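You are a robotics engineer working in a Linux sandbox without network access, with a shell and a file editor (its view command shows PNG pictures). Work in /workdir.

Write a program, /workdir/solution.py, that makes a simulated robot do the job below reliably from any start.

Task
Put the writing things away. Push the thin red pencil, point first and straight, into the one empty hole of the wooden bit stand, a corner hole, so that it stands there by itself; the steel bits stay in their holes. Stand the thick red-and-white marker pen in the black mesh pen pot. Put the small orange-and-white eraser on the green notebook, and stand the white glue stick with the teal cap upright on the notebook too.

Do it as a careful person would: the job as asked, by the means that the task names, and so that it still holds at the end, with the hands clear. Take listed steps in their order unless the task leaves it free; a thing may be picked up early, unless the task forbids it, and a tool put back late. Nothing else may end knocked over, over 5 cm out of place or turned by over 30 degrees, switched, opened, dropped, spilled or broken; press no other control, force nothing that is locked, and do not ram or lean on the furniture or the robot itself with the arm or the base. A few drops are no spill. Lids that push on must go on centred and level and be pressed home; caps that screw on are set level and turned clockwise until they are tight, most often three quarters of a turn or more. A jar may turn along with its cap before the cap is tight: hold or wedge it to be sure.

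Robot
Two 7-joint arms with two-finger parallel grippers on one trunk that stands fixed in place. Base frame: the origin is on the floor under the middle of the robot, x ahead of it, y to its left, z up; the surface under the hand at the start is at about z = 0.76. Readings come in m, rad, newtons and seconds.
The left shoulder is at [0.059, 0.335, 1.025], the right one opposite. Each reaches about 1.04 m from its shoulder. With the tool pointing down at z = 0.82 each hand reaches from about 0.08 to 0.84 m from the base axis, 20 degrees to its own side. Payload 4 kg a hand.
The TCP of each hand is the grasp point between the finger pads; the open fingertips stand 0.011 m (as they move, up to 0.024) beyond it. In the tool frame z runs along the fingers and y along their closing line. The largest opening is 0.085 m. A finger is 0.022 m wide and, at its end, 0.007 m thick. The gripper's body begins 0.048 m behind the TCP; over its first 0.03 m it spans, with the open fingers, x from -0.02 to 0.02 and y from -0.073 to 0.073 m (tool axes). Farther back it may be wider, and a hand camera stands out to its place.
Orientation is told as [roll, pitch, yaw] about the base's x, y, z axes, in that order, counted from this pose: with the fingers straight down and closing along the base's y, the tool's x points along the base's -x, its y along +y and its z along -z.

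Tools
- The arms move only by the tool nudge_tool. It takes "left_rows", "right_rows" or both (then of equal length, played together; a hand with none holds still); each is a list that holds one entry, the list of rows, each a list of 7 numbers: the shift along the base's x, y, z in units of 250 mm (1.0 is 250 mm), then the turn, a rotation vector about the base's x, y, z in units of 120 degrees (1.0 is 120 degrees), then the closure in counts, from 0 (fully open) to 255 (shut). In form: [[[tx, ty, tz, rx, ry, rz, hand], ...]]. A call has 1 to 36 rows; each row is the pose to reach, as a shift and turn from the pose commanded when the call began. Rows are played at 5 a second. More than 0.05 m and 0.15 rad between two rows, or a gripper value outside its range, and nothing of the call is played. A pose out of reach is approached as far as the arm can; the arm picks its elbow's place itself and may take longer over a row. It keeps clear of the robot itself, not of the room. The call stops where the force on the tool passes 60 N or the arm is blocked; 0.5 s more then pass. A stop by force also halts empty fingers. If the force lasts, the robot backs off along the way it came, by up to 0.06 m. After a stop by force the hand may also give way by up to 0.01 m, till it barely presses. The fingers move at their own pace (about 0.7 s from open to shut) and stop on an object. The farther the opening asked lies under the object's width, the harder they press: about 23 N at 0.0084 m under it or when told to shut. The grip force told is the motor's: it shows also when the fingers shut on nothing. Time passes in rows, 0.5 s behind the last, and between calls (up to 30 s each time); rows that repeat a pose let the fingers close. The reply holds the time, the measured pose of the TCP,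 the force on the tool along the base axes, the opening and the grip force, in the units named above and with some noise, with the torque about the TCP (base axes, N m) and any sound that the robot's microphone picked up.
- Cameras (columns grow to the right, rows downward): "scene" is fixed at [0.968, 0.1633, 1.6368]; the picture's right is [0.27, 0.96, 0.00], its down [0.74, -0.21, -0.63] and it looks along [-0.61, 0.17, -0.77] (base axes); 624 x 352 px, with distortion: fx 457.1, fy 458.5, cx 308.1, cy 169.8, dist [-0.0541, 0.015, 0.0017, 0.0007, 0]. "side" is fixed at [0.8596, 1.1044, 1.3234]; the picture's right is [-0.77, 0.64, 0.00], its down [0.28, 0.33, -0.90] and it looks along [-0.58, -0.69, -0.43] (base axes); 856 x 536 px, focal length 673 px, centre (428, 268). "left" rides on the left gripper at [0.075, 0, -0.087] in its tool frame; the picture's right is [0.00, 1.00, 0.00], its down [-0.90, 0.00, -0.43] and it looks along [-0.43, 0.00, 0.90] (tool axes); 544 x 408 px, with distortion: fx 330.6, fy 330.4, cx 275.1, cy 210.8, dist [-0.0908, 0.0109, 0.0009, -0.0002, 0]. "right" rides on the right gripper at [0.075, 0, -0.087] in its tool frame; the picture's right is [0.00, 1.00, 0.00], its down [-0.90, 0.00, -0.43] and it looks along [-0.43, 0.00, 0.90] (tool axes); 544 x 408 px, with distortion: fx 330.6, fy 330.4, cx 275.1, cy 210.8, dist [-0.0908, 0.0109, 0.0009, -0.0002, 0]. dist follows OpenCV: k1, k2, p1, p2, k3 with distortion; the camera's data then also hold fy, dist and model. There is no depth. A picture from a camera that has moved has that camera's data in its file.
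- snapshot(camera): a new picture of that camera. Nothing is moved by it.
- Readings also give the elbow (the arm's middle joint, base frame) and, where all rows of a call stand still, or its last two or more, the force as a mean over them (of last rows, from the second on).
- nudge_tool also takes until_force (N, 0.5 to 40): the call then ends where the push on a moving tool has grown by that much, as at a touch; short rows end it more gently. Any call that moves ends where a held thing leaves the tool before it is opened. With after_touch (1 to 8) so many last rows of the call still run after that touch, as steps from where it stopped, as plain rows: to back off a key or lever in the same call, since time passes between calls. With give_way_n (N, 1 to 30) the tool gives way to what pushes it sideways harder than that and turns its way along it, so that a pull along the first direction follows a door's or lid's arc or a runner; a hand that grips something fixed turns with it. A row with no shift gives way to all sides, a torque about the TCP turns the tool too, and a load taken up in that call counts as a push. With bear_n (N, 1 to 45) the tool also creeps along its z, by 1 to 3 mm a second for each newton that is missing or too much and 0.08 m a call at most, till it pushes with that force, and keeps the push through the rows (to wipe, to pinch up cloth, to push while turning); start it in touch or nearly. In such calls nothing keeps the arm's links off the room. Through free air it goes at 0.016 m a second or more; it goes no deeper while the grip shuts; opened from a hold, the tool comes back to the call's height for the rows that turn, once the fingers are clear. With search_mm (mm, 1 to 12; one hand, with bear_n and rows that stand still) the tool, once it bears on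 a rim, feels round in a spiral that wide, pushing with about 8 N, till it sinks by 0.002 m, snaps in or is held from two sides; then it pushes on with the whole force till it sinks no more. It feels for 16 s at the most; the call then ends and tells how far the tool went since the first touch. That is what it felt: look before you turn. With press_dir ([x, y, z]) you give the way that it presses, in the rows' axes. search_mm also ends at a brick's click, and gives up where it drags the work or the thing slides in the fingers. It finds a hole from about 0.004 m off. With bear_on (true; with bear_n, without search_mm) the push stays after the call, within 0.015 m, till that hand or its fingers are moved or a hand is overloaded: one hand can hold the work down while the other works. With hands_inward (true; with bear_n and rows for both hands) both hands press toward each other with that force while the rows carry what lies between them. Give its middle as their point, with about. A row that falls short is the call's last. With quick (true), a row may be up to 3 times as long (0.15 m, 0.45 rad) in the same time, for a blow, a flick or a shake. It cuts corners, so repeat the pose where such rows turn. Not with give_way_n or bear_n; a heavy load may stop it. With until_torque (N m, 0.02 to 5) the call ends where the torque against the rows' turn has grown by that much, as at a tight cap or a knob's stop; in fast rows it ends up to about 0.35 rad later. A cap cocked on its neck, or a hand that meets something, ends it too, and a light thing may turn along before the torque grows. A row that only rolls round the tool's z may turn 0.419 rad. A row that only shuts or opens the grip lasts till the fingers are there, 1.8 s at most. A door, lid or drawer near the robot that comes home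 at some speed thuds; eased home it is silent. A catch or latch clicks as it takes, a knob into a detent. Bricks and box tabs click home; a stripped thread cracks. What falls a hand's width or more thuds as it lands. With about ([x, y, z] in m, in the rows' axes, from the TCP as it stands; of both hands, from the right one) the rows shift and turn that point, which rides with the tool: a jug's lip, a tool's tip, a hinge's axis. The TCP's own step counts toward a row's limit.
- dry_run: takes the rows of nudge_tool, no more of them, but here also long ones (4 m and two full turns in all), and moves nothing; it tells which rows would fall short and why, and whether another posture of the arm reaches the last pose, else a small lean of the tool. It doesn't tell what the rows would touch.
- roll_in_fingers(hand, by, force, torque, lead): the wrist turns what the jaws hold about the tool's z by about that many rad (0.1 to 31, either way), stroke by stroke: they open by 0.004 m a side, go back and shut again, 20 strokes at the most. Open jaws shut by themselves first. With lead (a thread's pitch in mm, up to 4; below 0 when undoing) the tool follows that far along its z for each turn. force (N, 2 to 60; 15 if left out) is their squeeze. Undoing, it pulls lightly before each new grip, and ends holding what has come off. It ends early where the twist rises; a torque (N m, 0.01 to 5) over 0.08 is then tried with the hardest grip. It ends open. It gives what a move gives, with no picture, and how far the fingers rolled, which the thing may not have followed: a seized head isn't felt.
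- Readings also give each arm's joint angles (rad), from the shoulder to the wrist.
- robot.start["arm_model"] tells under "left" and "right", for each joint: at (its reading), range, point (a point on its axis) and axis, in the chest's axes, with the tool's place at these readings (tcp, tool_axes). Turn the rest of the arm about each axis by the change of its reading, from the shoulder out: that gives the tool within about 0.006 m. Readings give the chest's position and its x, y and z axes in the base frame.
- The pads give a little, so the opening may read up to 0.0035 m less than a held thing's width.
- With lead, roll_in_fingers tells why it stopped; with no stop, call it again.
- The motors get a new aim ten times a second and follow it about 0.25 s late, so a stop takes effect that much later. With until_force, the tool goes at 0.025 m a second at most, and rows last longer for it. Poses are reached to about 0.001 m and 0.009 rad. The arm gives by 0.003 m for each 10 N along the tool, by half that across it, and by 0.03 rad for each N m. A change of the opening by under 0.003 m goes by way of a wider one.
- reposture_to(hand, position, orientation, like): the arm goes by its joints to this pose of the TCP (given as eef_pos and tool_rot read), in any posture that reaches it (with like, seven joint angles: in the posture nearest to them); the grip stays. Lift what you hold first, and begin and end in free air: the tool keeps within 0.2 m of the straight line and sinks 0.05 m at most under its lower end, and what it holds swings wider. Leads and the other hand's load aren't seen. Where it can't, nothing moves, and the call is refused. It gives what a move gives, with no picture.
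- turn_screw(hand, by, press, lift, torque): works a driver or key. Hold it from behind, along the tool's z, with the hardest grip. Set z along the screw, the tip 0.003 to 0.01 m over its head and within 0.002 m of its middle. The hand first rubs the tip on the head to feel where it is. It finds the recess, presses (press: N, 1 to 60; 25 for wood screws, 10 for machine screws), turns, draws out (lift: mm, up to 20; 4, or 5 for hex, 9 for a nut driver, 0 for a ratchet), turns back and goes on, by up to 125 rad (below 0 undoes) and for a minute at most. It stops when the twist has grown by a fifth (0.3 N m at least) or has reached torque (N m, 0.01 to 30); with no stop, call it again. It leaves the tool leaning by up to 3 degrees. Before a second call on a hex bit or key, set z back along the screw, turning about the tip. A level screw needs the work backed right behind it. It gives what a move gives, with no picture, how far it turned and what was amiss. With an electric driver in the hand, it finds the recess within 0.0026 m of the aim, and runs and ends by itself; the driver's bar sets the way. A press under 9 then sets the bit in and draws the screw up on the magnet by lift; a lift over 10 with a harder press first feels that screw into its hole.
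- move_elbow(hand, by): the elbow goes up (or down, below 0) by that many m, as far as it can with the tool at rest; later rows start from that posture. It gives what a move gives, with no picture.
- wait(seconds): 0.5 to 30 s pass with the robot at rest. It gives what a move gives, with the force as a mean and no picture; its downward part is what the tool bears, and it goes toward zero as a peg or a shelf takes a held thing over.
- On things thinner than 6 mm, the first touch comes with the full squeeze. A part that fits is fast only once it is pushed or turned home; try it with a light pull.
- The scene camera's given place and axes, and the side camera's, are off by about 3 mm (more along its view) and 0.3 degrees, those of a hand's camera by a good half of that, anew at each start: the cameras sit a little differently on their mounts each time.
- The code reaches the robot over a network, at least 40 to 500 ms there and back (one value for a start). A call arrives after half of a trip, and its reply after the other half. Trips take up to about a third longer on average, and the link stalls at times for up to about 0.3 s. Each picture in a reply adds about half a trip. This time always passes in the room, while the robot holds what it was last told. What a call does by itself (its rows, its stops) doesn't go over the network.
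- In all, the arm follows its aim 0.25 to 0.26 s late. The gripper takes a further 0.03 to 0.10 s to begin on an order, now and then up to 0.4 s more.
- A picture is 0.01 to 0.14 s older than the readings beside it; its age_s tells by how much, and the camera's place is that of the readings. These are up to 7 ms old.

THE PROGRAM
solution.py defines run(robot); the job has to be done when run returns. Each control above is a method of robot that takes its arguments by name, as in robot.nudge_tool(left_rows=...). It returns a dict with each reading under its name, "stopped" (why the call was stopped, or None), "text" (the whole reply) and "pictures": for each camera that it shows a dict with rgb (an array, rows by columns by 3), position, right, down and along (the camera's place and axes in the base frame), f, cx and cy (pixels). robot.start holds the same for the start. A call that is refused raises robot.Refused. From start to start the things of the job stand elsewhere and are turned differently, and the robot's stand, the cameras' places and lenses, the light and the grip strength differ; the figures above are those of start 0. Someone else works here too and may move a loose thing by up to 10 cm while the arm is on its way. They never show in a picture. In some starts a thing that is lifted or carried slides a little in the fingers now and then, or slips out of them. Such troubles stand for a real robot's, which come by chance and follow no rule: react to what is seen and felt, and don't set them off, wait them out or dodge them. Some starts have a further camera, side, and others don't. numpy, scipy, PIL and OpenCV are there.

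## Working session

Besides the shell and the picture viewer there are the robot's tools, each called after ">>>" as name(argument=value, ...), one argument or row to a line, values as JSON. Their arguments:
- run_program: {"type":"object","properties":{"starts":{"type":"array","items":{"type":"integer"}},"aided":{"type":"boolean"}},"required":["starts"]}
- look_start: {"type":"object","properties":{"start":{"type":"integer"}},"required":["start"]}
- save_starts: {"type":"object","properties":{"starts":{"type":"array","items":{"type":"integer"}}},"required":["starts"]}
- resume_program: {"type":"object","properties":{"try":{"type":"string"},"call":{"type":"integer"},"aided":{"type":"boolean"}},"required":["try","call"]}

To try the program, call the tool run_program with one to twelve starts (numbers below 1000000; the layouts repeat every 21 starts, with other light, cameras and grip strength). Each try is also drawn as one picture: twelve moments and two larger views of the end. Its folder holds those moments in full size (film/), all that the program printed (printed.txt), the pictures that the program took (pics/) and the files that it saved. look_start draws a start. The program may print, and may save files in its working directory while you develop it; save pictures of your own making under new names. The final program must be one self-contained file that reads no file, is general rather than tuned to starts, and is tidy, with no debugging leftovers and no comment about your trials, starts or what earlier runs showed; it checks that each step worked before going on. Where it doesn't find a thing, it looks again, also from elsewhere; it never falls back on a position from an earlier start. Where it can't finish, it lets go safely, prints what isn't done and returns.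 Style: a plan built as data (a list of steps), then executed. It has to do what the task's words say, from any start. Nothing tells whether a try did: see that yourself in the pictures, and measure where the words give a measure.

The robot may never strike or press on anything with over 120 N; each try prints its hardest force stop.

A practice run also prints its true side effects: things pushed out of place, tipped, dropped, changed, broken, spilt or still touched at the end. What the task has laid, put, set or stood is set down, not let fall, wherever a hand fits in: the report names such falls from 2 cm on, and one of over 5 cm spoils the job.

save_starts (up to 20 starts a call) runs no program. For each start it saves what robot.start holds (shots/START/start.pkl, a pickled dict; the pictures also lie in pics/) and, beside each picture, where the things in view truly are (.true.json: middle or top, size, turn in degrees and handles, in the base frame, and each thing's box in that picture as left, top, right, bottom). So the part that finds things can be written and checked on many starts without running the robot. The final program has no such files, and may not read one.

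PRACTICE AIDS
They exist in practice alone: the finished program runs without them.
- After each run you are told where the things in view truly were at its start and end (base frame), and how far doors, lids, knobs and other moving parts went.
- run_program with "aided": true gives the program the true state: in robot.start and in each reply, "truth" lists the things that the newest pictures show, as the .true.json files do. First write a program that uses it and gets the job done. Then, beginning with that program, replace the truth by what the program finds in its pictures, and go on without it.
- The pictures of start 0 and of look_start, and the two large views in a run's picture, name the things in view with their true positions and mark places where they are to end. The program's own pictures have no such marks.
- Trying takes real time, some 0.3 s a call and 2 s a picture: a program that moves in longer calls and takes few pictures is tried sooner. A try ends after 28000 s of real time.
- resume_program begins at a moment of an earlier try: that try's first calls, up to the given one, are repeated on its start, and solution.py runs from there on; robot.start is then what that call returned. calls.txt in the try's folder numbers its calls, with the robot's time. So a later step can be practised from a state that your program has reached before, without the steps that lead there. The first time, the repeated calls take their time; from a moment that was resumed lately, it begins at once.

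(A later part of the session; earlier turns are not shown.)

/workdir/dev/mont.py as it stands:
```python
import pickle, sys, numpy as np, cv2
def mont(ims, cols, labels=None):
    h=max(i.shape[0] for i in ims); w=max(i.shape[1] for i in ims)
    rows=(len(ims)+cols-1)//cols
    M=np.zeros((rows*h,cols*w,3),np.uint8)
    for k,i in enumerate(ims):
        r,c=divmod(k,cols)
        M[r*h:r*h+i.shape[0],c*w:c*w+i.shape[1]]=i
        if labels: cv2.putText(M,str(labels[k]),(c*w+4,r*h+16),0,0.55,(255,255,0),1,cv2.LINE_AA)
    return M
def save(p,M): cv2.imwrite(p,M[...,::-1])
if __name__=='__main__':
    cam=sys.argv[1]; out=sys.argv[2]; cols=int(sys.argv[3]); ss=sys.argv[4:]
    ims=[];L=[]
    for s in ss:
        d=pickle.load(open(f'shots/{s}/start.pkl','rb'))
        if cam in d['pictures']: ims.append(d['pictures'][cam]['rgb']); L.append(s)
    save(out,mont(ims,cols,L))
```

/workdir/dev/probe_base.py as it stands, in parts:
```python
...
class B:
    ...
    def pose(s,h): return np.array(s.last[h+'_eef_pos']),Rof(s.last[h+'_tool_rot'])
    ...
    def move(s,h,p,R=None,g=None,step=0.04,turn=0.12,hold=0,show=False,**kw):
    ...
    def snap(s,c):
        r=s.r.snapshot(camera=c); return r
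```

>>> run_program(
  starts=[0],
  aided=true,
)

```text
start 0: the program ran to its end; ended at 86 s after 52 calls; force stops 0; side effects: none; picture: runs/004_start0/film.png
truly, at the start (base frame, m): pencil middle [0.32, 0.35, 0.764], turned -90.0 degrees; stand hole for the size eight star bit top [0.407, 0.428, 0.77], turned -90.0 degrees; marker pen middle [0.32, 0.55, 0.769], turned -90.0 degrees; pen pot middle [0.39, 0.243, 0.809], turned 107.0 degrees; eraser middle [0.33, 0.765, 0.766], turned -62.0 degrees; notebook middle [0.55, 0.592, 0.766], turned 88.0 degrees; glue stick middle [0.436, 0.132, 0.808], turned 0.0 degrees; two millimetre hex bit middle [0.433, 0.428, 0.783], turned 0.0 degrees; size ten star bit middle [0.407, 0.404, 0.783], turned 0.0 degrees; two and a half millimetre hex bit middle [0.433, 0.404, 0.783], turned 0.0 degrees; size fifteen star bit middle [0.407, 0.38, 0.783], turned 0.0 degrees; three millimetre hex bit middle [0.433, 0.38, 0.783], turned 0.0 degrees; size twenty star bit middle [0.407, 0.356, 0.783], turned 0.0 degrees; bit stand middle [0.42, 0.38, 0.769], turned -90.0 degrees; four millimetre hex bit middle [0.433, 0.356, 0.783], turned 0.0 degrees; small cross bit middle [0.407, 0.332, 0.783], turned 0.0 degrees
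truly, at the end (base frame, m): pencil middle [0.32, 0.35, 0.764], turned -90.0 degrees; stand hole for the size eight star bit top [0.407, 0.428, 0.77], turned -90.0 degrees; marker pen middle [0.32, 0.55, 0.769], turned -90.0 degrees; pen pot middle [0.39, 0.243, 0.809], turned 107.0 degrees; eraser middle [0.33, 0.765, 0.766], turned -62.0 degrees; notebook middle [0.551, 0.592, 0.766], turned 88.0 degrees; glue stick middle [0.436, 0.132, 0.808], turned 0.0 degrees; cross bit middle [0.64, 0.776, 0.766], turned -92.0 degrees; pocket pry bar middle [0.641, 0.8, 0.764], turned -92.0 degrees; flat bit middle [0.641, 0.811, 0.766], turned -92.0 degrees; pry bar cover plate middle [0.641, 0.812, 0.768], turned -92.0 degrees; two millimetre hex bit middle [0.433, 0.428, 0.783], turned 0.0 degrees; size ten star bit middle [0.407, 0.404, 0.783], turned 0.0 degrees; two and a half millimetre hex bit middle [0.433, 0.404, 0.783], turned 0.0 degrees; size fifteen star bit middle [0.407, 0.38, 0.783], turned 0.0 degrees; three millimetre hex bit middle [0.433, 0.38, 0.783], turned 0.0 degrees
 1.243]
right_elbow: [0.1061, -0.3075, 1.4451]
chest position: [0.0001, -0.0001, 1.0245]
chest axes: [[1.0, 0.0, 0.0], [0.0, 1.0, 0.0], [0.0, 0.0, 1.0]]
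move left 5 t 66.9 pos [0.3998, 0.6999, 0.8112] err [-0.2 -0.1  1.2] F [0.0, 0.1, 0.1] T [0.02, -0.03, -0.05] w 0.0179 0.1 stop None []
move left 11 t 68.9 pos [0.4005, 0.7002, 0.7863] err [ 0.5  0.2 26.3] F [0.0, -0.2, 0.7] T [-0.01, 0.04, 0.0] w 0.0179 0.7 stop stopped in row 7 (left hand): the force on the tool changed by as much as was asked; the commanded pose now lies on the row's line, as far along as the tool got []
    15 [0.4005, 0.7004, 0.7863] [-1.8, -0.5, 0.4] [-0.494, 0.714, 0.325, 1.859, -0.049, 0.417, -0.803] [0.2991, 0.4648, 1.3424]
move left 5 t 71.6 pos [0.3993, 0.6994, 0.8105] err [-0.7 -0.6  0.5] F [0.5, 0.3, 0.3] T [-0.03, -0.02, -0.01] w 0.0179 0.1 stop None []
move left 11 t 73.6 pos [0.4, 0.7001, 0.7865] err [ 0.   0.1 26.5] F [-0.4, -0.2, 1.3] T [-0.01, 0.0, 0.01] w 0.0179 0.1 stop stopped in row 7 (left hand): the force on the tool changed by as much as was asked; the commanded pose now lies on the row's line, as far along as the tool got []
    30 [0.4, 0.7003, 0.7865] [0.1, 0.0, 0.5] [-0.136, 0.794, 0.635, 2.03, -0.003, 0.133, -1.019] [0.361, 0.3821, 1.3194]
move left 5 t 76.2 pos [0.3998, 0.6996, 0.8094] err [-0.2 -0.4 -0.6] F [0.9, 0.0, -0.5] T [0.03, -0.02, 0.02] w 0.0179 0.0 stop None []
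move left 11 t 78.3 pos [0.3991, 0.6999, 0.7846] err [-0.9 -0.1 24.6] F [-0.8, -0.7, 1.8] T [0.01, 0.01, 0.0] w 0.0179 0.2 stop stopped in row 8 (left hand): the force on the tool changed by as much as was asked; the commanded pose now lies on the row's line, as far along as the tool got []
    45 [0.3995, 0.6999, 0.7846] [0.0, 0.7, 0.2] [0.192, 1.038, 0.906, 2.138, -0.126, -0.072, -1.168] [0.4219, 0.2679, 1.234]
move left 5 t 81.0 pos [0.4004, 0.6997, 0.8105] err [ 0.4 -0.3  0.5] F [-0.2, 0.4, 0.6] T [0.02, 0.01, -0.02] w 0.0179 0.1 stop None []
move left 11 t 83.2 pos [0.3999, 0.6999, 0.7816] err [-0.1 -0.1 21.6] F [0.7, -0.4, -0.3] T [0.01, 0.0, 0.01] w 0.0179 0.2 stop stopped in row 8 (left hand): the force on the tool changed by as much as was asked; the commanded pose now lies on the row's line, as far along as the tool got []
    60 [0.4, 0.6999, 0.7816] [-0.7, -0.7, 0.4] [0.414, 1.356, 1.038, 2.164, -0.319, -0.138, -1.292] [0.4403, 0.1735, 1.1103]
move left 3 t 85.7 pos [0.3998, 0.701, 0.9011] err [-0.2  1.   1.1] F [-0.8, 0.0, -0.3] T [-0.03, -0.02, 0.01] w 0.0179 0.1 stop None []
```

```bash
cd /workdir; R=runs/004_start0; grep -E '^(move|   )' $R/printed.txt | cut -c1-130 | head -36; python3 - <<'E'
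import sys,glob,cv2; sys.path.insert(0,'dev')
from mont import *
f=sorted(glob.glob('runs/004_start0/pics/*right.png'))[1:]
print(f)
save('view/m1.png',mont([cv2.imread(x)[::-1,::-1,::-1] for x in f],3))
E
```

```text
move left 8 t 2.2 pos [0.451, 0.3505, 1.0191] err [ 1.   0.5 -0.9] F [0.2, 0.2, 0.5] T [0.01, -0.04, -0.03] w 0.0852 0.1 stop None
move right 14 t 5.6 pos [0.4501, 0.0497, 1.1297] err [ 0.1 -0.3 -0.3] F [0.8, 0.6, -0.4] T [0.01, 0.0, 0.02] w 0.0851 0.1 stop Non
move right 14 t 9.0 pos [0.4506, 0.0999, 1.0791] err [ 0.6 -0.1 -0.9] F [0.4, -0.1, 0.4] T [0.01, -0.02, -0.01] w 0.0851 0.1 stop 
move left 5 t 10.6 pos [0.451, 0.3507, 1.0193] err [ 1.   0.7 -0.7] F [0.3, 0.4, -0.3] T [-0.02, 0.01, -0.01] w 0.0852 0.0 stop No
move left 5 t 12.7 pos [0.451, 0.3507, 1.0193] err [ 1.   0.7 -0.7] F [-0.2, 0.0, 1.0] T [0.0, 0.01, 0.01] w 0.0452 0.0 stop None 
move left 5 t 14.7 pos [0.451, 0.3507, 1.0193] err [ 1.   0.7 -0.7] F [-0.4, 0.2, -0.2] T [0.03, -0.02, 0.0] w 0.0252 0.0 stop Non
move left 5 t 16.6 pos [0.451, 0.3506, 1.0193] err [ 1.   0.6 -0.7] F [-0.8, -0.5, 0.2] T [0.02, 0.03, 0.0] w 0.0112 0.0 stop None
move left 5 t 18.3 pos [0.451, 0.3507, 1.0193] err [ 1.   0.7 -0.7] F [-0.2, 0.0, 0.6] T [-0.01, 0.0, 0.0] w 0.0001 17.7 stop None
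move left 16 t 22.2 pos [0.4495, 0.3504, 1.0196] err [-0.5  0.4 -0.4] F [0.4, 0.2, -0.7] T [0.01, 0.02, -0.03] w 0.0853 0.1 stop N
move left 5 t 24.6 pos [0.4495, 0.3504, 1.0196] err [-0.5  0.4 -0.4] F [0.3, -0.7, 0.1] T [0.0, 0.0, -0.01] w 0.0243 0.1 stop None
move left 5 t 26.7 pos [0.4495, 0.3504, 1.0196] err [-0.5  0.4 -0.4] F [-0.6, -0.1, -0.3] T [0.02, -0.03, 0.01] w 0.0 18.2 stop No
move right 11 t 29.6 pos [0.3998, -0.1998, 1.1304] err [-0.2  0.2  0.4] F [-0.4, -0.1, -1.0] T [0.0, 0.0, -0.01] w 0.0851 0.0 stop
move left 14 t 33.0 pos [0.4015, 0.6607, 0.8108] err [1.5 0.7 0.8] F [0.5, 0.1, -0.4] T [-0.02, 0.03, -0.04] w 0.0851 0.1 stop Non
move left 11 t 35.1 pos [0.3991, 0.661, 0.7837] err [-0.9  1.  23.7] F [-0.2, 0.1, 1.3] T [0.02, -0.05, -0.02] w 0.0851 0.0 stop s
    [0.3996, 0.6613, 0.7838] [-0.4, -0.1, 1.1] 0.0851
move left 5 t 37.8 pos [0.4008, 0.6586, 0.8096] err [ 0.8 -1.4 -0.4] F [-0.4, -0.5, -0.2] T [-0.01, 0.01, 0.02] w 0.0653 0.1 stop 
move left 11 t 40.2 pos [0.4015, 0.6594, 0.7777] err [ 1.5 -0.6 17.7] F [0.7, -0.2, 1.1] T [0.02, 0.07, -0.03] w 0.0653 0.1 stop s
    [0.4013, 0.6583, 0.7777] [0.8, -0.8, 0.2] 0.0653
move left 5 t 43.0 pos [0.3992, 0.6579, 0.8105] err [-0.8 -2.1  0.5] F [-0.1, -0.8, 0.0] T [-0.01, -0.01, 0.0] w 0.0451 0.0 stop N
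move left 11 t 45.2 pos [0.3991, 0.6589, 0.7817] err [-0.9 -1.1 21.7] F [-0.8, -0.4, 1.5] T [0.02, -0.03, 0.0] w 0.0451 0.1 stop s
    [0.3991, 0.6596, 0.7819] [0.7, -0.6, -0.8] 0.0451
move left 5 t 47.9 pos [0.3992, 0.6602, 0.8116] err [-0.8  0.2  1.6] F [-0.7, 0.6, 0.8] T [-0.01, 0.0, 0.0] w 0.0314 0.0 stop None
move left 11 t 50.0 pos [0.3999, 0.6598, 0.7834] err [-0.1 -0.2 23.4] F [-0.4, 0.5, 1.3] T [0.0, 0.02, 0.0] w 0.0314 0.0 stop stop
    [0.4, 0.6598, 0.7834] [0.0, -0.3, 1.1] 0.0314
move left 5 t 52.7 pos [0.4001, 0.6613, 0.8108] err [0.1 1.3 0.8] F [-0.1, -1.5, 0.3] T [0.02, 0.01, 0.04] w 0.0184 0.1 stop None 
move left 11 t 54.8 pos [0.3991, 0.6603, 0.7842] err [-0.9  0.3 24.2] F [-1.0, -0.8, 0.5] T [-0.01, -0.05, 0.0] w 0.0181 0.0 stop 
    [0.3996, 0.6617, 0.7841] [0.2, 0.0, 0.6] 0.0185
move left 5 t 57.4 pos [0.4009, 0.6614, 0.8085] err [ 0.9  1.4 -1.5] F [0.0, -0.2, 0.1] T [-0.01, -0.01, 0.0] w 0.0085 0.1 stop No
move left 11 t 59.5 pos [0.4017, 0.6609, 0.7844] err [ 1.7  0.9 24.4] F [0.3, -0.5, 1.4] T [0.0, 0.02, 0.02] w 0.0085 0.0 stop sto
    [0.4017, 0.6611, 0.7844] [0.0, 0.0, 0.7] 0.0085
move left 5 t 62.1 pos [0.4001, 0.6592, 0.8107] err [ 0.1 -0.8  0.7] F [0.2, -0.5, 0.4] T [0.03, 0.04, 0.0] w 0.0 18.0 stop None [
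move left 11 t 64.2 pos [0.3997, 0.6593, 0.784] err [-0.3 -0.7 24. ] F [-0.4, -0.5, 0.2] T [0.01, 0.01, -0.02] w 0.0 18.6 stop sto
    [0.3999, 0.6596, 0.784] [-0.1, -0.7, -1.0] 0.0
move left 5 t 66.9 pos [0.3998, 0.6999, 0.8112] err [-0.2 -0.1  1.2] F [0.0, 0.1, 0.1] T [0.02, -0.03, -0.05] w 0.0179 0.1 stop No
move left 11 t 68.9 pos [0.4005, 0.7002, 0.7863] err [ 0.5  0.2 26.3] F [0.0, -0.2, 0.7] T [-0.01, 0.04, 0.0] w 0.0179 0.7 stop st
    15 [0.4005, 0.7004, 0.7863] [-1.8, -0.5, 0.4] [-0.494, 0.714, 0.325, 1.859, -0.049, 0.417, -0.803] [0.2991, 0.4648, 1.3424]
['runs/004_start0/pics/006_right.png', 'runs/004_start0/pics/010_right.png', 'runs/004_start0/pics/014_right.png', 'runs/004_start0/pics/017_right.png', 'runs/004_start0/pics/019_right.png', 'runs/004_start0/pics/021_right.png']
```

View /workdir/view/m1.png

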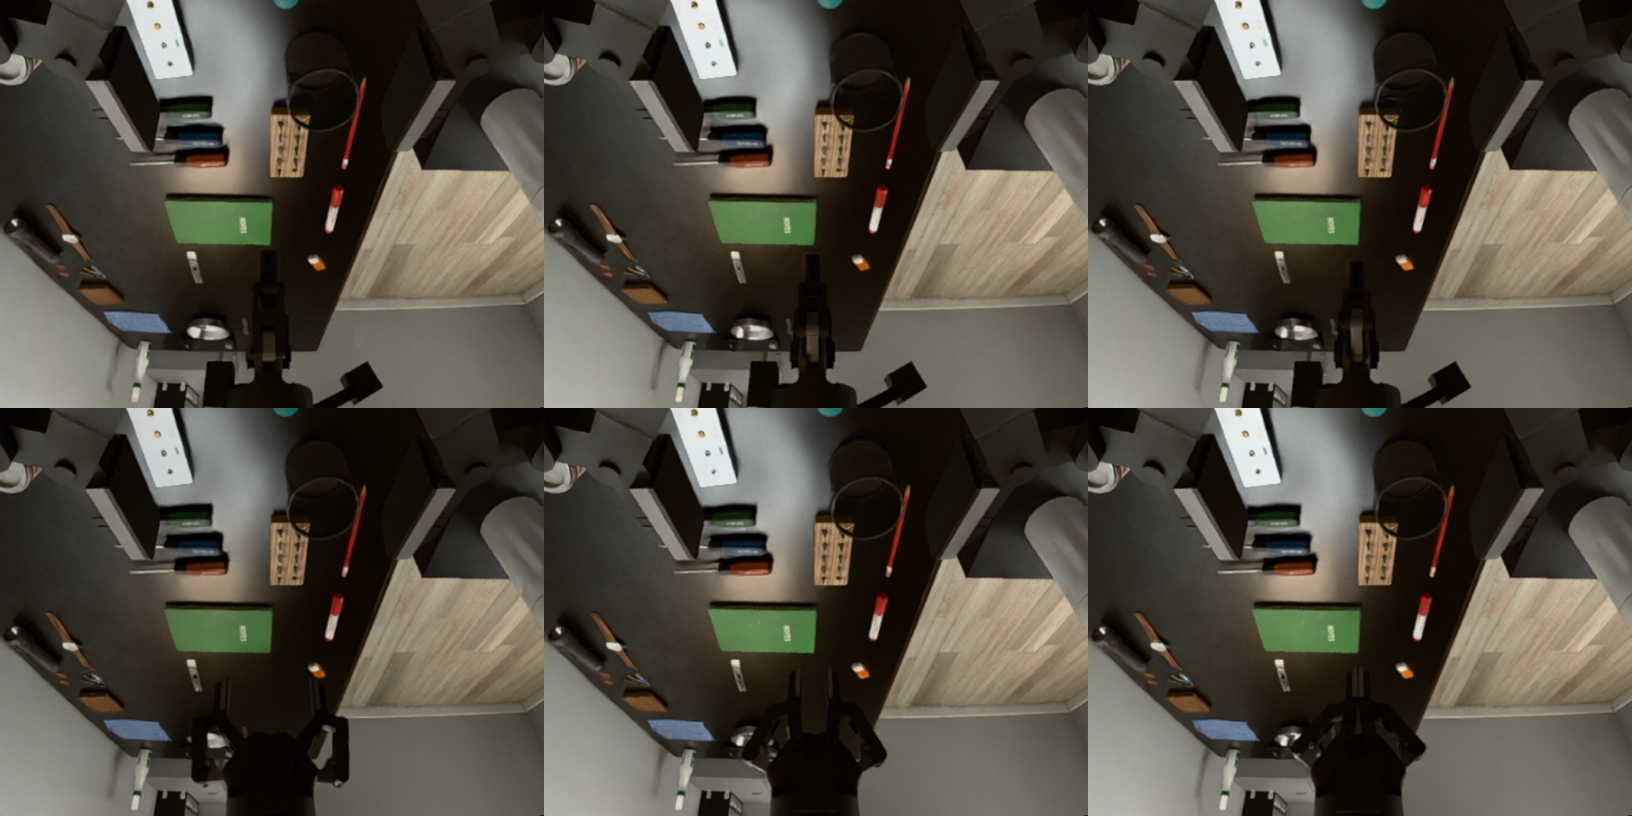

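```bash
cd /workdir; cat >> dev/probe_base.py <<'E'
def tool(a,t):
    return Rot.from_euler('ZY',[np.radians(a),-np.radians(t)]).as_matrix()@np.diag([1.,-1,-1])
def tr(r,n):
    for t in r['truth']:
        if t['name'].startswith(n): return t
E
cat dev/probe_base.py > solution.py; cat >> solution.py <<'E'
def run(robot):
    b=B(robot); h='left'
    def rep(tag,cam='side'):
        r=b.snap(cam); print('  ',tag,tr(r,'pencil'),tr(r,'bit stand')); 
    b.move('right',[0.35,-0.3,1.13])
    P=np.array(tr(robot.start,'pencil')['centre']); H=np.array(tr(robot.start,'stand hole')['top'])
    R=tool(-90,45); tip=P+[0,-0.086,0]
    corner=np.array([-0.011,0,0.0242])
    g=np.array([P[0],tip[1]+0.10,0.76])
    p=g-R@corner
    b.move(h,p+[0,0,0.12],R,g=180,hold=1); print(b.last['left_joint angles'],b.last['left_elbow'])
    b.move(h,p+[0,0,0.008],hold=1); b.snap(h)
    b.move(h,p+[0,0,-0.004],until_force=3,step=0.003)
    b.move(h,b.cmd[h][0]+[0,0,0.0005],g=255,hold=3); b.snap(h)
    p,R=b.pose(h); tl=R.T@(tip-p); dl=R.T@np.array([0,-1,0]); print('tip in tool',tl,dl)
    b.move(h,p+[0,0,0.2]); b.snap(h); rep('lifted')
    R2=tool(-30,-45)
    b.move(h,H+[0,0,0.12]-R2@tl,R2,hold=2); print(b.last['left_joint angles'],b.last['left_elbow']); rep('upright')
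    b.move(h,H+[0,0,0.016]-R2@tl,R2,hold=3); b.snap(h); rep('over')
    for F in (3,6,10,15):
        b.move(h,H+[0,0,-0.02]-R2@tl,R2,until_force=F,step=0.003)
        b.last=robot.wait(seconds=0.5);p,R=b.pose(h); print('   tip',p+R@tl,b.last['left_force'],b.last['left_torque'],b.last['text'][-200:] if 'sound' in b.last['text'] else '')
        rep(F,h)
    b.move(h,b.cmd[h][0],g=190,hold=3); rep('open',h)
    b.move(h,b.cmd[h][0]-0.06*R2[:,2],hold=3); rep('away',h)
    b.last=robot.wait(seconds=3); rep('later')
E
```

```text
(no output)
```

>>> run_program(
  starts=[0],
  aided=true,
)

```text
start 0: the program ran to its end; ended at 34 s after 33 calls; force stops 0; side effects: none; picture: runs/005_start0/film.png
truly, at the start (base frame, m): pencil middle [0.32, 0.35, 0.764], turned -90.0 degrees; stand hole for the size eight star bit top [0.407, 0.428, 0.77], turned -90.0 degrees; marker pen middle [0.32, 0.55, 0.769], turned -90.0 degrees; pen pot middle [0.39, 0.243, 0.809], turned 107.0 degrees; eraser middle [0.33, 0.765, 0.766], turned -62.0 degrees; notebook middle [0.55, 0.592, 0.766], turned 88.0 degrees; glue stick middle [0.436, 0.132, 0.808], turned 0.0 degrees; two millimetre hex bit middle [0.433, 0.428, 0.783], turned 0.0 degrees; size ten star bit middle [0.407, 0.404, 0.783], turned 0.0 degrees; two and a half millimetre hex bit middle [0.433, 0.404, 0.783], turned 0.0 degrees; size fifteen star bit middle [0.407, 0.38, 0.783], turned 0.0 degrees; three millimetre hex bit middle [0.433, 0.38, 0.783], turned 0.0 degrees; size twenty star bit middle [0.407, 0.356, 0.783], turned 0.0 degrees; bit stand middle [0.42, 0.38, 0.769], turned -90.0 degrees; four millimetre hex bit middle [0.433, 0.356, 0.783], turned 0.0 degrees; small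 cross bit middle [0.407, 0.332, 0.783], turned 0.0 degrees
truly, at the end (base frame, m): pencil middle [0.343, 0.375, 0.764], turned -79.0 degrees; stand hole for the size eight star bit top [0.407, 0.428, 0.77], turned -90.0 degrees; marker pen middle [0.32, 0.55, 0.769], turned -90.0 degrees; pen pot middle [0.39, 0.243, 0.809], turned 107.0 degrees; eraser middle [0.33, 0.765, 0.766], turned -62.0 degrees; notebook middle [0.55, 0.592, 0.766], turned 88.0 degrees; glue stick middle [0.436, 0.132, 0.808], turned 0.0 degrees; size fifteen star bit middle [0.407, 0.38, 0.783], turned 0.0 degrees; size ten star bit middle [0.407, 0.404, 0.783], turned 0.0 degrees; size twenty star bit middle [0.407, 0.356, 0.783], turned 0.0 degrees; small cross bit middle [0.407, 0.332, 0.783], turned 0.0 degrees; bit stand middle [0.42, 0.38, 0.769], turned -90.0 degrees; three millimetre hex bit middle [0.433, 0.38, 0.783], turned 0.0 degrees; two and a half millimetre hex bit middle [0.433, 0.404, 0.783], turned 0.0 degrees; four millimetre hex bit middle [0.433, 0.356, 0.783], turned 0.0 degrees; two millimetre hex bit middle [0.433, 0.428, 0.783], turned 0.0 degrees
ne []
   tip [0.36023699 0.29260974 0.78706458] [0.5, 0.0, -0.4] [0.02, 0.03, 0.0] 
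   6 {'name': 'pencil', 'centre': [0.345, 0.371, 0.82], 'size': [0.172, 0.008, 0.008], 'yaw': -79.0, 'tilt': 25, 'foot_top_z': [0.783, 0.857]} {'name': 'bit stand', 'centre': [0.42, 0.38, 0.769], 'size': [0.128, 0.056, 0.019], 'yaw': -90.0, 'tilt': 0, 'foot_top_z': [0.76, 0.779]}
move left 29 t 24.5 pos [0.3453, 0.3865, 0.8483] err [-79.1 -30.2 -11.4] F [-0.5, -0.4, 0.1] T [0.04, 0.02, 0.0] w 0.0076 23.0 stop None []
   tip [0.35969873 0.29432628 0.78698057] [0.8, -0.1, -0.1] [0.04, 0.01, 0.01] 
   10 {'name': 'pencil', 'centre': [0.344, 0.372, 0.82], 'size': [0.172, 0.008, 0.008], 'yaw': -79.0, 'tilt': 25, 'foot_top_z': [0.783, 0.857]} {'name': 'bit stand', 'centre': [0.42, 0.38, 0.769], 'size': [0.128, 0.056, 0.019], 'yaw': -90.0, 'tilt': 0, 'foot_top_z': [0.76, 0.779]}
move left 29 t 26.5 pos [0.3451, 0.3856, 0.8483] err [-79.3 -31.1 -11.4] F [-0.2, -0.5, 1.0] T [0.05, 0.0, 0.03] w 0.0076 22.7 stop None []
   tip [0.3597377  0.29427621 0.78616689] [-0.4, -0.5, -0.3] [-0.01, 0.01, 0.02] 
   15 {'name': 'pencil', 'centre': [0.344, 0.372, 0.82], 'size': [0.172, 0.008, 0.008], 'yaw': -79.0, 'tilt': 25, 'foot_top_z': [0.782, 0.858]} {'name': 'bit stand', 'centre': [0.42, 0.38, 0.769], 'size': [0.128, 0.056, 0.019], 'yaw': -90.0, 'tilt': 0, 'foot_top_z': [0.76, 0.779]}
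move left 4 t 29.3 pos [0.3452, 0.3859, 0.8482] err [ 0.1  0.3 -0.1] F [0.1, 0.6, 1.1] T [-0.04, -0.01, -0.01] w 0.0211 0.0 stop None []
   open {'name': 'pencil', 'centre': [0.343, 0.375, 0.764], 'size': [0.172, 0.008, 0.008], 'yaw': -79.0, 'tilt': 0, 'foot_top_z': [0.76, 0.768]} {'name': 'bit stand', 'centre': [0.42, 0.38, 0.769], 'size': [0.128, 0.056, 0.019], 'yaw': -90.0, 'tilt': 0, 'foot_top_z': [0.76, 0.779]}
move left 5 t 30.2 pos [0.3453, 0.3859, 0.8493] err [-36.5  21.5 -41.4] F [0.3, -0.8, -0.5] T [-0.02, -0.02, -0.01] w 0.0211 0.0 stop None []
   away {'name': 'pencil', 'centre': [0.343, 0.375, 0.764], 'size': [0.172, 0.008, 0.008], 'yaw': -79.0, 'tilt': 0, 'foot_top_z': [0.76, 0.768]} {'name': 'bit stand', 'centre': [0.42, 0.38, 0.769], 'size': [0.128, 0.056, 0.019], 'yaw': -90.0, 'tilt': 0, 'foot_top_z': [0.76, 0.779]}
   later {'name': 'pencil', 'centre': [0.343, 0.375, 0.764], 'size': [0.172, 0.008, 0.008], 'yaw': -79.0, 'tilt': 0, 'foot_top_z': [0.76, 0.768]} {'name': 'bit stand', 'centre': [0.42, 0.38, 0.769], 'size': [0.128, 0.056, 0.019], 'yaw': -90.0, 'tilt': 0, 'foot_top_z': [0.76, 0.779]}
```

```bash
cd /workdir; R=runs/005_start0; cut -c1-260 $R/printed.txt | head -24
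```

```text
move right 8 t 2.3 pos [0.3513, -0.3002, 1.1296] err [ 1.3 -0.2 -0.4] F [-0.8, -0.5, -0.7] T [0.0, 0.03, 0.05] w 0.0851 0.1 stop None []
move left 16 t 6.1 pos [0.3197, 0.3732, 0.9043] err [-0.3 -0.1 -0.6] F [-0.7, -0.4, 0.4] T [0.01, 0.04, 0.01] w 0.0252 0.2 stop None []
[-0.082, 0.724, 1.052, 2.11, -0.801, 1.623, -3.063] [0.3423, 0.3635, 1.3345]
move left 4 t 7.5 pos [0.3188, 0.3732, 0.791] err [-1.2 -0.1 -1.9] F [-0.2, -0.2, -0.2] T [0.02, -0.03, 0.01] w 0.0252 0.1 stop None []
move left 5 t 9.3 pos [0.3188, 0.3737, 0.7847] err [-1.2  0.4  3.8] F [0.5, 0.1, 0.4] T [-0.04, 0.04, -0.01] w 0.0252 0.2 stop stopped in row 5 (left hand): the force on the tool changed by as much as was asked; the commanded pose now lies on the row's line, a
move left 4 t 11.1 pos [0.3189, 0.3736, 0.785] err [ 0.1 -0.1 -0.2] F [0.9, -0.1, -0.3] T [0.02, 0.03, -0.01] w 0.0076 23.4 stop None []
tip in tool [ 0.06287305 -0.00102547  0.09219706] [0.70879687 0.00108744 0.70541181]
move left 5 t 12.7 pos [0.319, 0.373, 0.9865] err [ 0.1 -0.6  1.5] F [-0.3, -0.5, 0.6] T [-0.04, 0.01, -0.02] w 0.0076 22.7 stop None []
   lifted {'name': 'pencil', 'centre': [0.319, 0.349, 0.966], 'size': [0.172, 0.008, 0.008], 'yaw': -90.0, 'tilt': 1, 'foot_top_z': [0.962, 0.97]} {'name': 'bit stand', 'centre': [0.42, 0.38, 0.769], 'size': [0.128, 0.056, 0.019], 'yaw': -90.0, 'tilt': 0, 'foo
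move left 18 t 14.0 pos [0.3299, 0.3782, 0.9875] err [-94.5 -38.5 -12.2] F [0.2, -0.4, -0.4] T [0.06, -0.01, 0.0] w 0.0076 23.0 stop None []
[0.264, 0.885, 1.742, 2.002, -0.756, 2.053, -3.058] [0.3843, 0.2547, 1.2854]
   upright {'name': 'pencil', 'centre': [0.33, 0.358, 0.963], 'size': [0.172, 0.008, 0.008], 'yaw': -85.0, 'tilt': 10, 'foot_top_z': [0.946, 0.98]} {'name': 'bit stand', 'centre': [0.42, 0.38, 0.769], 'size': [0.128, 0.056, 0.019], 'yaw': -90.0, 'tilt': 0, 'fo
move left 6 t 15.9 pos [0.3302, 0.3769, 0.8844] err [-94.2 -39.8 -11.3] F [0.2, -0.3, 0.0] T [-0.02, 0.0, -0.02] w 0.0076 22.2 stop None []
   over {'name': 'pencil', 'centre': [0.33, 0.357, 0.86], 'size': [0.172, 0.008, 0.008], 'yaw': -85.0, 'tilt': 10, 'foot_top_z': [0.843, 0.877]} {'name': 'bit stand', 'centre': [0.42, 0.38, 0.769], 'size': [0.128, 0.056, 0.019], 'yaw': -90.0, 'tilt': 0, 'foot_
move left 13 t 19.3 pos [0.3303, 0.3783, 0.8464] err [-94.1 -38.4 -13.3] F [-0.6, -0.2, -0.5] T [0.0, 0.01, -0.02] w 0.0076 22.4 stop None []
   tip [0.33801206 0.27336354 0.80949153] [-0.4, -0.7, -0.7] [0.0, -0.04, 0.0] 
   3 {'name': 'pencil', 'centre': [0.33, 0.358, 0.822], 'size': [0.172, 0.008, 0.008], 'yaw': -85.0, 'tilt': 10, 'foot_top_z': [0.805, 0.839]} {'name': 'bit stand', 'centre': [0.42, 0.38, 0.769], 'size': [0.128, 0.056, 0.019], 'yaw': -90.0, 'tilt': 0, 'foot_to
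move left 35 t 22.5 pos [0.346, 0.3847, 0.8483] err [-78.4 -32.  -11.4] F [0.8, 0.3, 0.2] T [-0.05, 0.01, -0.01] w 0.0076 23.1 stop None []
   tip [0.36023699 0.29260974 0.78706458] [0.5, 0.0, -0.4] [0.02, 0.03, 0.0] 
   6 {'name': 'pencil', 'centre': [0.345, 0.371, 0.82], 'size': [0.172, 0.008, 0.008], 'yaw': -79.0, 'tilt': 25, 'foot_top_z': [0.783, 0.857]} {'name': 'bit stand', 'centre': [0.42, 0.38, 0.769], 'size': [0.128, 0.056, 0.019], 'yaw': -90.0, 'tilt': 0, 'foot_to
move left 29 t 24.5 pos [0.3453, 0.3865, 0.8483] err [-79.1 -30.2 -11.4] F [-0.5, -0.4, 0.1] T [0.04, 0.02, 0.0] w 0.0076 23.0 stop None []
   tip [0.35969873 0.29432628 0.78698057] [0.8, -0.1, -0.1] [0.04, 0.01, 0.01] 
   10 {'name': 'pencil', 'centre': [0.344, 0.372, 0.82], 'size': [0.172, 0.008, 0.008], 'yaw': -79.0, 'tilt': 25, 'foot_top_z': [0.783, 0.857]} {'name': 'bit stand', 'centre': [0.42, 0.38, 0.769], 'size': [0.128, 0.056, 0.019], 'yaw': -90.0, 'tilt': 0, 'foot_t
move left 29 t 26.5 pos [0.3451, 0.3856, 0.8483] err [-79.3 -31.1 -11.4] F [-0.2, -0.5, 1.0] T [0.05, 0.0, 0.03] w 0.0076 22.7 stop None []
```

```bash
cd /workdir; cat >> dev/probe_base.py <<'E'
def go(b,h,p,a0,t0,a1,t1,**kw):
    p0=b.cmd[h][0]; n=int(max(abs(a1-a0),abs(t1-t0))/45)+1
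    for k in range(1,n+1):
        s=k/n; b.move(h,p0+(np.array(p)-p0)*s,tool(a0+(a1-a0)*s,t0+(t1-t0)*s),**kw)
        print('      q',b.last[h+'_joint angles'],b.last[h+'_elbow'])
E
cat dev/probe_base.py > solution.py; cat >> solution.py <<'E'
def run(robot):
    b=B(robot); h='left'
    def rep(tag,cam='side'):
        r=b.snap(cam); t=tr(r,'pencil'); s=tr(r,'bit stand'); print('  ',tag,t and (t['centre'],t['yaw'],t['tilt'],t['foot_top_z']),s and s['centre'])
    b.move('right',[0.35,-0.3,1.13])
    P=np.array(tr(robot.start,'pencil')['centre']); H=np.array(tr(robot.start,'stand hole')['top'])
    R=tool(-90,45); tip=P+[0,-0.086,0]
    corner=np.array([-0.011,0,0.0242])
    g=np.array([P[0],tip[1]+0.10,0.76])
    p=g-R@corner
    go(b,h,[0.45,0.4,1.0],180,0,0,0,g=180)
    go(b,h,p+[0,0,0.12],0,0,-90,45)
    b.move(h,p+[0,0,0.008],hold=1); b.snap(h)
    b.move(h,p+[0,0,-0.004],until_force=3,step=0.003)
    b.move(h,b.cmd[h][0]+[0,0,0.0005],g=255,hold=3); b.snap(h)
    p,R=b.pose(h); tl=R.T@(tip-p); dl=R.T@np.array([0,-1,0]); tl[1]=0; print('tip in tool',tl,dl)
    b.move(h,p+[0,0,0.2]); b.snap(h); rep('lifted')
    R2=tool(90,-45)
    go(b,h,H+[0,0,0.12]-R2@tl,-90,45,-90,-20)
    go(b,h,H+[0,0,0.12]-R2@tl,-90,-20,90,-20)
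    go(b,h,H+[0,0,0.12]-R2@tl,90,-20,90,-45); rep('upright')
    b.move(h,H+[0,0,0.016]-R2@tl,R2,hold=3); b.snap(h); rep('over')
    for F in (3,6,10,15):
        b.move(h,b.cmd[h][0]+[0,0,-0.025],R2,until_force=F,step=0.003)
        b.last=robot.wait(seconds=0.5);p,R=b.pose(h); print('   tip',p+R@tl,b.last['left_force'],b.last['left_torque'],[k for k in b.last if 'sound' in k])
        rep(F,h)
    b.move(h,b.cmd[h][0],g=190,hold=3); rep('open',h)
    b.move(h,b.cmd[h][0]-0.06*R2[:,2],hold=3); rep('away',h)
    b.last=robot.wait(seconds=3); rep('later')
E
```

```text
(no output)
```

>>> run_program(
  starts=[0],
  aided=true,
)

```text
start 0: the program ran to its end; ended at 61 s after 47 calls; force stops 0; side effects: none; picture: runs/006_start0/film.png
truly, at the start (base frame, m): pencil middle [0.32, 0.35, 0.764], turned -90.0 degrees; stand hole for the size eight star bit top [0.407, 0.428, 0.77], turned -90.0 degrees; marker pen middle [0.32, 0.55, 0.769], turned -90.0 degrees; pen pot middle [0.39, 0.243, 0.809], turned 107.0 degrees; eraser middle [0.33, 0.765, 0.766], turned -62.0 degrees; notebook middle [0.55, 0.592, 0.766], turned 88.0 degrees; glue stick middle [0.436, 0.132, 0.808], turned 0.0 degrees; two millimetre hex bit middle [0.433, 0.428, 0.783], turned 0.0 degrees; size ten star bit middle [0.407, 0.404, 0.783], turned 0.0 degrees; two and a half millimetre hex bit middle [0.433, 0.404, 0.783], turned 0.0 degrees; size fifteen star bit middle [0.407, 0.38, 0.783], turned 0.0 degrees; three millimetre hex bit middle [0.433, 0.38, 0.783], turned 0.0 degrees; size twenty star bit middle [0.407, 0.356, 0.783], turned 0.0 degrees; bit stand middle [0.42, 0.38, 0.769], turned -90.0 degrees; four millimetre hex bit middle [0.433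, 0.356, 0.783], turned 0.0 degrees; small cross bit middle [0.407, 0.332, 0.783], turned 0.0 degrees
truly, at the end (base frame, m): pencil middle [0.312, 0.333, 0.764], turned -91.0 degrees; stand hole for the size eight star bit top [0.407, 0.428, 0.77], turned -90.0 degrees; marker pen middle [0.32, 0.55, 0.769], turned -90.0 degrees; pen pot middle [0.39, 0.243, 0.809], turned 107.0 degrees; eraser middle [0.33, 0.765, 0.766], turned -62.0 degrees; notebook middle [0.55, 0.592, 0.766], turned 88.0 degrees; glue stick middle [0.436, 0.132, 0.808], turned 0.0 degrees; two millimetre hex bit middle [0.433, 0.428, 0.783], turned 0.0 degrees; size ten star bit middle [0.407, 0.404, 0.783], turned 0.0 degrees; two and a half millimetre hex bit middle [0.433, 0.404, 0.783], turned 0.0 degrees; size fifteen star bit middle [0.407, 0.38, 0.783], turned 0.0 degrees; three millimetre hex bit middle [0.433, 0.38, 0.783], turned 0.0 degrees; bit stand middle [0.42, 0.38, 0.769], turned -90.0 degrees; size twenty star bit middle [0.407, 0.356, 0.783], turned 0.0 degrees; four millimetre hex bit middle [0.433, 0.356, 0.783], turned 0.0 degrees; small cross bit middle [0.407, 0.332, 0.783], turned 0.0 degrees
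506, 0.424, -0.038, 1.534, -0.14, 1.501, -0.442] [0.2082, 0.4166, 1.4091]
move left 6 t 35.0 pos [0.4084, 0.4571, 0.9996] err [1.4 0.5 1.1] F [-0.3, 0.0, -0.4] T [0.0, -0.03, 0.0] w 0.0001 17.3 stop None []
      q [-0.531, 0.326, 0.086, 1.682, -0.319, 1.356, -0.855] [0.1734, 0.404, 1.4236]
move left 4 t 36.5 pos [0.409, 0.4587, 0.9992] err [2.  2.1 0.7] F [0.2, -0.2, -0.3] T [0.01, 0.01, -0.04] w 0.0001 17.9 stop None []
      q [-0.749, 0.559, 0.061, 1.56, -0.545, 1.644, -0.623] [0.2212, 0.4855, 1.3808]
   upright ([0.312, 0.333, 0.764], -91.0, 126, [0.758, 0.769]) [0.42, 0.38, 0.769]
move left 6 t 38.5 pos [0.4084, 0.4579, 0.8958] err [1.4 1.3 1.3] F [0.0, 0.7, -1.3] T [-0.01, -0.01, 0.0] w 0.0001 18.2 stop None []
   over ([0.312, 0.333, 0.764], -91.0, 126, [0.758, 0.769]) [0.42, 0.38, 0.769]
move left 9 t 41.1 pos [0.4087, 0.4576, 0.8702] err [1.7 1.  0.7] F [0.0, 0.1, -0.2] T [0.01, 0.01, -0.03] w 0.0001 17.6 stop None []
   tip [0.40879942 0.42888593 0.76187739] [0.8, 0.3, 0.1] [0.01, 0.01, 0.02] []
   3 ([0.312, 0.333, 0.764], -91.0, 126, [0.758, 0.769]) [0.42, 0.38, 0.769]
move left 9 t 44.7 pos [0.4088, 0.457, 0.8445] err [ 0.1 -0.6 -0.7] F [0.5, -0.3, -0.5] T [-0.02, 0.01, 0.01] w 0.0001 18.2 stop None []
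   tip [0.40899942 0.42858593 0.73607739] [0.6, -0.1, -1.5] [0.03, 0.02, 0.01] []
   6 ([0.312, 0.333, 0.764], -91.0, 126, [0.758, 0.769]) [0.42, 0.38, 0.769]
move left 9 t 48.3 pos [0.4082, 0.4572, 0.8201] err [-0.6  0.2  0.6] F [0.1, 0.0, -0.3] T [-0.01, -0.01, -0.03] w 0.0001 17.9 stop None []
   tip [0.40772856 0.42921141 0.71179371] [0.0, 0.0, -1.0] [0.02, 0.03, -0.02] []
   10 ([0.312, 0.333, 0.764], -91.0, 126, [0.758, 0.769]) [0.42, 0.38, 0.769]
move left 9 t 51.9 pos [0.4098, 0.4585, 0.7979] err [1.6 1.3 2.8] F [-0.4, 1.6, 6.2] T [-0.04, -0.01, -0.02] w 0.0001 13.5 stop None []
   tip [0.41019187 0.429552   0.68949285] [0.1, 2.3, 6.8] [-0.11, 0.01, -0.01] []
   15 ([0.312, 0.333, 0.764], -91.0, 126, [0.758, 0.769]) [0.42, 0.38, 0.769]
move left 4 t 55.2 pos [0.4096, 0.4587, 0.7979] err [-0.2  0.2  0. ] F [0.2, 0.2, 0.3] T [0.02, 0.01, -0.02] w 0.0221 0.1 stop None []
   open ([0.312, 0.333, 0.764], -91.0, 126, [0.758, 0.769]) [0.42, 0.38, 0.769]
move left 5 t 57.0 pos [0.4095, 0.5011, 0.8379] err [-0.3  0.2 -2.4] F [0.1, 0.4, 0.8] T [0.01, 0.0, -0.01] w 0.0221 0.1 stop None []
   away ([0.312, 0.333, 0.764], -91.0, 126, [0.758, 0.769]) [0.42, 0.38, 0.769]
   later ([0.312, 0.333, 0.764], -91.0, 126, [0.758, 0.769]) [0.42, 0.38, 0.769]
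```

```bash
cd /workdir; R=$(ls -d runs/* | tail -1); cut -c1-170 $R/printed.txt | sed 's/stopped in row/row/' | head -75; python3 - <<E
import sys,glob,cv2; sys.path.insert(0,'dev')
from mont import *
f=sorted(glob.glob('$R/pics/*left.png'))[1:]
print(f)
save('view/m1.png',mont([cv2.imread(f[i])[...,::-1] for i in (0,2,3,4,7,9)],3))
E
```

```text
move right 8 t 2.3 pos [0.3513, -0.3002, 1.1296] err [ 1.3 -0.2 -0.4] F [-0.8, -0.5, -0.7] T [0.0, 0.03, 0.05] w 0.0851 0.1 stop None []
move left 6 t 4.1 pos [0.3826, 0.4882, 1.1013] err [ 0.3  0.7 -1.2] F [-0.6, -0.4, 0.4] T [0.01, 0.05, 0.01] w 0.0252 0.2 stop None []
      q [-0.131, 0.11, 0.375, 1.569, -0.038, 1.473, -2.009] [0.1083, 0.3435, 1.4415]
move left 6 t 5.9 pos [0.4, 0.4652, 1.0753] err [ 0.8 -0.4 -1.6] F [0.4, -0.7, 0.4] T [-0.02, 0.0, -0.02] w 0.0252 0.1 stop None []
      q [-0.131, 0.136, 0.293, 1.621, -0.04, 1.396, -1.45] [0.117, 0.3438, 1.4405]
move left 6 t 7.7 pos [0.4154, 0.4441, 1.0501] err [-0.8  0.3 -1.1] F [-0.9, -0.4, 0.3] T [0.02, -0.01, -0.01] w 0.0252 0.2 stop None []
      q [-0.141, 0.164, 0.209, 1.669, -0.038, 1.316, -0.901] [0.1318, 0.3436, 1.4405]
move left 6 t 9.5 pos [0.4334, 0.4215, 1.025] err [ 0.3 -0.4 -0.6] F [-0.3, 0.3, -0.4] T [0.02, 0.04, -0.01] w 0.0252 0.0 stop None []
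      q [-0.157, 0.208, 0.11, 1.695, -0.024, 1.244, -0.353] [0.1491, 0.3482, 1.4372]
move left 6 t 11.3 pos [0.4498, 0.3993, 0.9989] err [-0.2 -0.7 -1.1] F [0.0, -0.6, -0.1] T [-0.01, 0.02, -0.01] w 0.0252 0.0 stop None []
      q [-0.18, 0.26, 0.0, 1.714, 0.002, 1.173, 0.178] [0.1635, 0.3528, 1.4336]
move left 5 t 12.9 pos [0.4056, 0.3907, 0.9687] err [-1.1 -0.4  0.4] F [-1.0, -0.7, -0.8] T [-0.01, -0.05, 0.02] w 0.0252 0.0 stop None []
      q [-0.4, 0.08, -0.052, 2.087, -0.265, 0.817, 1.037] [0.0891, 0.35, 1.4442]
move left 5 t 14.8 pos [0.3628, 0.3818, 0.9367] err [-0.5 -0.4  0.1] F [-0.1, 0.6, 0.2] T [0.02, 0.0, -0.01] w 0.0252 0.0 stop None []
      q [-1.045, 0.22, -0.41, 2.204, -0.572, 0.887, 2.091] [0.1002, 0.4107, 1.4383]
move left 5 t 16.4 pos [0.3186, 0.3742, 0.9043] err [-1.4  0.9 -0.6] F [0.0, 0.3, -0.6] T [-0.01, 0.05, -0.07] w 0.0252 0.0 stop None []
      q [-1.124, 0.562, -0.449, 2.073, -0.396, 1.115, 2.527] [0.1505, 0.5322, 1.3829]
move left 4 t 17.8 pos [0.3179, 0.3718, 0.7915] err [-2.1 -1.5 -1.4] F [0.2, -0.5, 0.0] T [0.0, 0.01, -0.02] w 0.0252 0.2 stop None []
move left 5 t 18.9 pos [0.3183, 0.3724, 0.7915] err [-1.7 -0.9 10.6] F [0.7, 0.5, 1.4] T [-0.04, 0.03, 0.0] w 0.0252 0.3 stop row 2 (left hand): the force on t
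move left 4 t 20.7 pos [0.3191, 0.3725, 0.7926] err [0.8 0.1 0.6] F [0.3, 0.3, -1.2] T [-0.01, 0.03, 0.0] w 0.0001 17.8 stop None []
tip in tool [0.05653656 0.         0.09692196] [7.07388254e-01 2.03673204e-04 7.06825166e-01]
move left 6 t 22.6 pos [0.3197, 0.3733, 0.994] err [0.6 0.8 1.4] F [0.8, -0.8, -0.6] T [-0.04, -0.02, 0.0] w 0.0001 17.9 stop None []
   lifted ([0.312, 0.333, 0.764], -91.0, 126, [0.758, 0.769]) [0.42, 0.38, 0.769]
move left 5 t 24.5 pos [0.3646, 0.4165, 0.9971] err [1.5 2.  1.5] F [1.0, 0.6, -0.1] T [0.05, 0.01, 0.01] w 0.0001 17.9 stop None []
      q [-0.916, 0.18, -0.522, 1.88, -0.117, 1.194, 2.012] [0.0988, 0.3939, 1.4392]
move left 5 t 26.1 pos [0.409, 0.4579, 0.9991] err [2.  1.3 0.6] F [0.2, 0.3, 0.0] T [-0.05, -0.01, 0.05] w 0.0001 17.7 stop None []
      q [-0.51, 0.215, -0.531, 1.874, 0.506, 1.14, 1.33] [0.1307, 0.3809, 1.4397]
move left 6 t 27.9 pos [0.4086, 0.4569, 0.9986] err [1.6 0.3 0.1] F [-0.3, -0.5, -0.1] T [0.01, 0.01, 0.02] w 0.0001 17.7 stop None []
      q [-0.403, 0.342, -0.407, 1.696, 0.428, 1.361, 0.805] [0.1866, 0.3914, 1.4229]
move left 6 t 29.6 pos [0.4088, 0.4571, 0.9991] err [1.8 0.5 0.6] F [-0.3, 0.7, -0.1] T [0.05, 0.0, -0.01] w 0.0001 18.0 stop None []
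      q [-0.393, 0.431, -0.269, 1.543, 0.258, 1.504, 0.386] [0.2205, 0.4017, 1.4083]
move left 6 t 31.4 pos [0.4085, 0.4575, 0.9992] err [1.5 0.9 0.7] F [0.1, 0.7, 0.0] T [0.01, 0.04, -0.03] w 0.0001 17.9 stop None []
      q [-0.433, 0.461, -0.133, 1.482, 0.054, 1.557, -0.023] [0.2289, 0.413, 1.4023]
move left 6 t 33.2 pos [0.4084, 0.4573, 0.999] err [1.4 0.7 0.5] F [-0.2, -0.3, -1.4] T [0.03, 0.01, 0.01] w 0.0001 17.9 stop None []
      q [-0.506, 0.424, -0.038, 1.534, -0.14, 1.501, -0.442] [0.2082, 0.4166, 1.4091]
move left 6 t 35.0 pos [0.4084, 0.4571, 0.9996] err [1.4 0.5 1.1] F [-0.3, 0.0, -0.4] T [0.0, -0.03, 0.0] w 0.0001 17.3 stop None []
      q [-0.531, 0.326, 0.086, 1.682, -0.319, 1.356, -0.855] [0.1734, 0.404, 1.4236]
move left 4 t 36.5 pos [0.409, 0.4587, 0.9992] err [2.  2.1 0.7] F [0.2, -0.2, -0.3] T [0.01, 0.01, -0.04] w 0.0001 17.9 stop None []
      q [-0.749, 0.559, 0.061, 1.56, -0.545, 1.644, -0.623] [0.2212, 0.4855, 1.3808]
   upright ([0.312, 0.333, 0.764], -91.0, 126, [0.758, 0.769]) [0.42, 0.38, 0.769]
move left 6 t 38.5 pos [0.4084, 0.4579, 0.8958] err [1.4 1.3 1.3] F [0.0, 0.7, -1.3] T [-0.01, -0.01, 0.0] w 0.0001 18.2 stop None []
   over ([0.312, 0.333, 0.764], -91.0, 126, [0.758, 0.769]) [0.42, 0.38, 0.769]
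move left 9 t 41.1 pos [0.4087, 0.4576, 0.8702] err [1.7 1.  0.7] F [0.0, 0.1, -0.2] T [0.01, 0.01, -0.03] w 0.0001 17.6 stop None []
   tip [0.40879942 0.42888593 0.76187739] [0.8, 0.3, 0.1] [0.01, 0.01, 0.02] []
   3 ([0.312, 0.333, 0.764], -91.0, 126, [0.758, 0.769]) [0.42, 0.38, 0.769]
move left 9 t 44.7 pos [0.4088, 0.457, 0.8445] err [ 0.1 -0.6 -0.7] F [0.5, -0.3, -0.5] T [-0.02, 0.01, 0.01] w 0.0001 18.2 stop None []
   tip [0.40899942 0.42858593 0.73607739] [0.6, -0.1, -1.5] [0.03, 0.02, 0.01] []
   6 ([0.312, 0.333, 0.764], -91.0, 126, [0.758, 0.769]) [0.42, 0.38, 0.769]
move left 9 t 48.3 pos [0.4082, 0.4572, 0.8201] err [-0.6  0.2  0.6] F [0.1, 0.0, -0.3] T [-0.01, -0.01, -0.03] w 0.0001 17.9 stop None []
   tip [0.40772856 0.42921141 0.71179371] [0.0, 0.0, -1.0] [0.02, 0.03, -0.02] []
   10 ([0.312, 0.333, 0.764], -91.0, 126, [0.758, 0.769]) [0.42, 0.38, 0.769]
move left 9 t 51.9 pos [0.4098, 0.4585, 0.7979] err [1.6 1.3 2.8] F [-0.4, 1.6, 6.2] T [-0.04, -0.01, -0.02] w 0.0001 13.5 stop None []
   tip [0.41019187 0.429552   0.68949285] [0.1, 2.3, 6.8] [-0.11, 0.01, -0.01] []
   15 ([0.312, 0.333, 0.764], -91.0, 126, [0.758, 0.769]) [0.42, 0.38, 0.769]
move left 4 t 55.2 pos [0.4096, 0.4587, 0.7979] err [-0.2  0.2  0. ] F [0.2, 0.2, 0.3] T [0.02, 0.01, -0.02] w 0.0221 0.1 stop None []
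   open ([0.312, 0.333, 0.764], -91.0, 126, [0.758, 0.769]) [0.42, 0.38, 0.769]
move left 5 t 57.0 pos [0.4095, 0.5011, 0.8379] err [-0.3  0.2 -2.4] F [0.1, 0.4, 0.8] T [0.01, 0.0, -0.01] w 0.0221 0.1 stop None []
   away ([0.312, 0.333, 0.764], -91.0, 126, [0.758, 0.769]) [0.42, 0.38, 0.769]
   later ([0.312, 0.333, 0.764], -91.0, 126, [0.758, 0.769]) [0.42, 0.38, 0.769]
['runs/006_start0/pics/014_left.png', 'runs/006_start0/pics/017_left.png', 'runs/006_start0/pics/020_left.png', 'runs/006_start0/pics/035_left.png', 'runs/006_start0/pics/039_left.png', 'runs/006_start0/pics/043_left.png', 'runs/006_start0/pics/046_left.png', 'runs/006_start0/pics/050_left.png', 'runs/006_start0/pics/052_left.png', 'runs/006_start0/pics/055_left.png']
```

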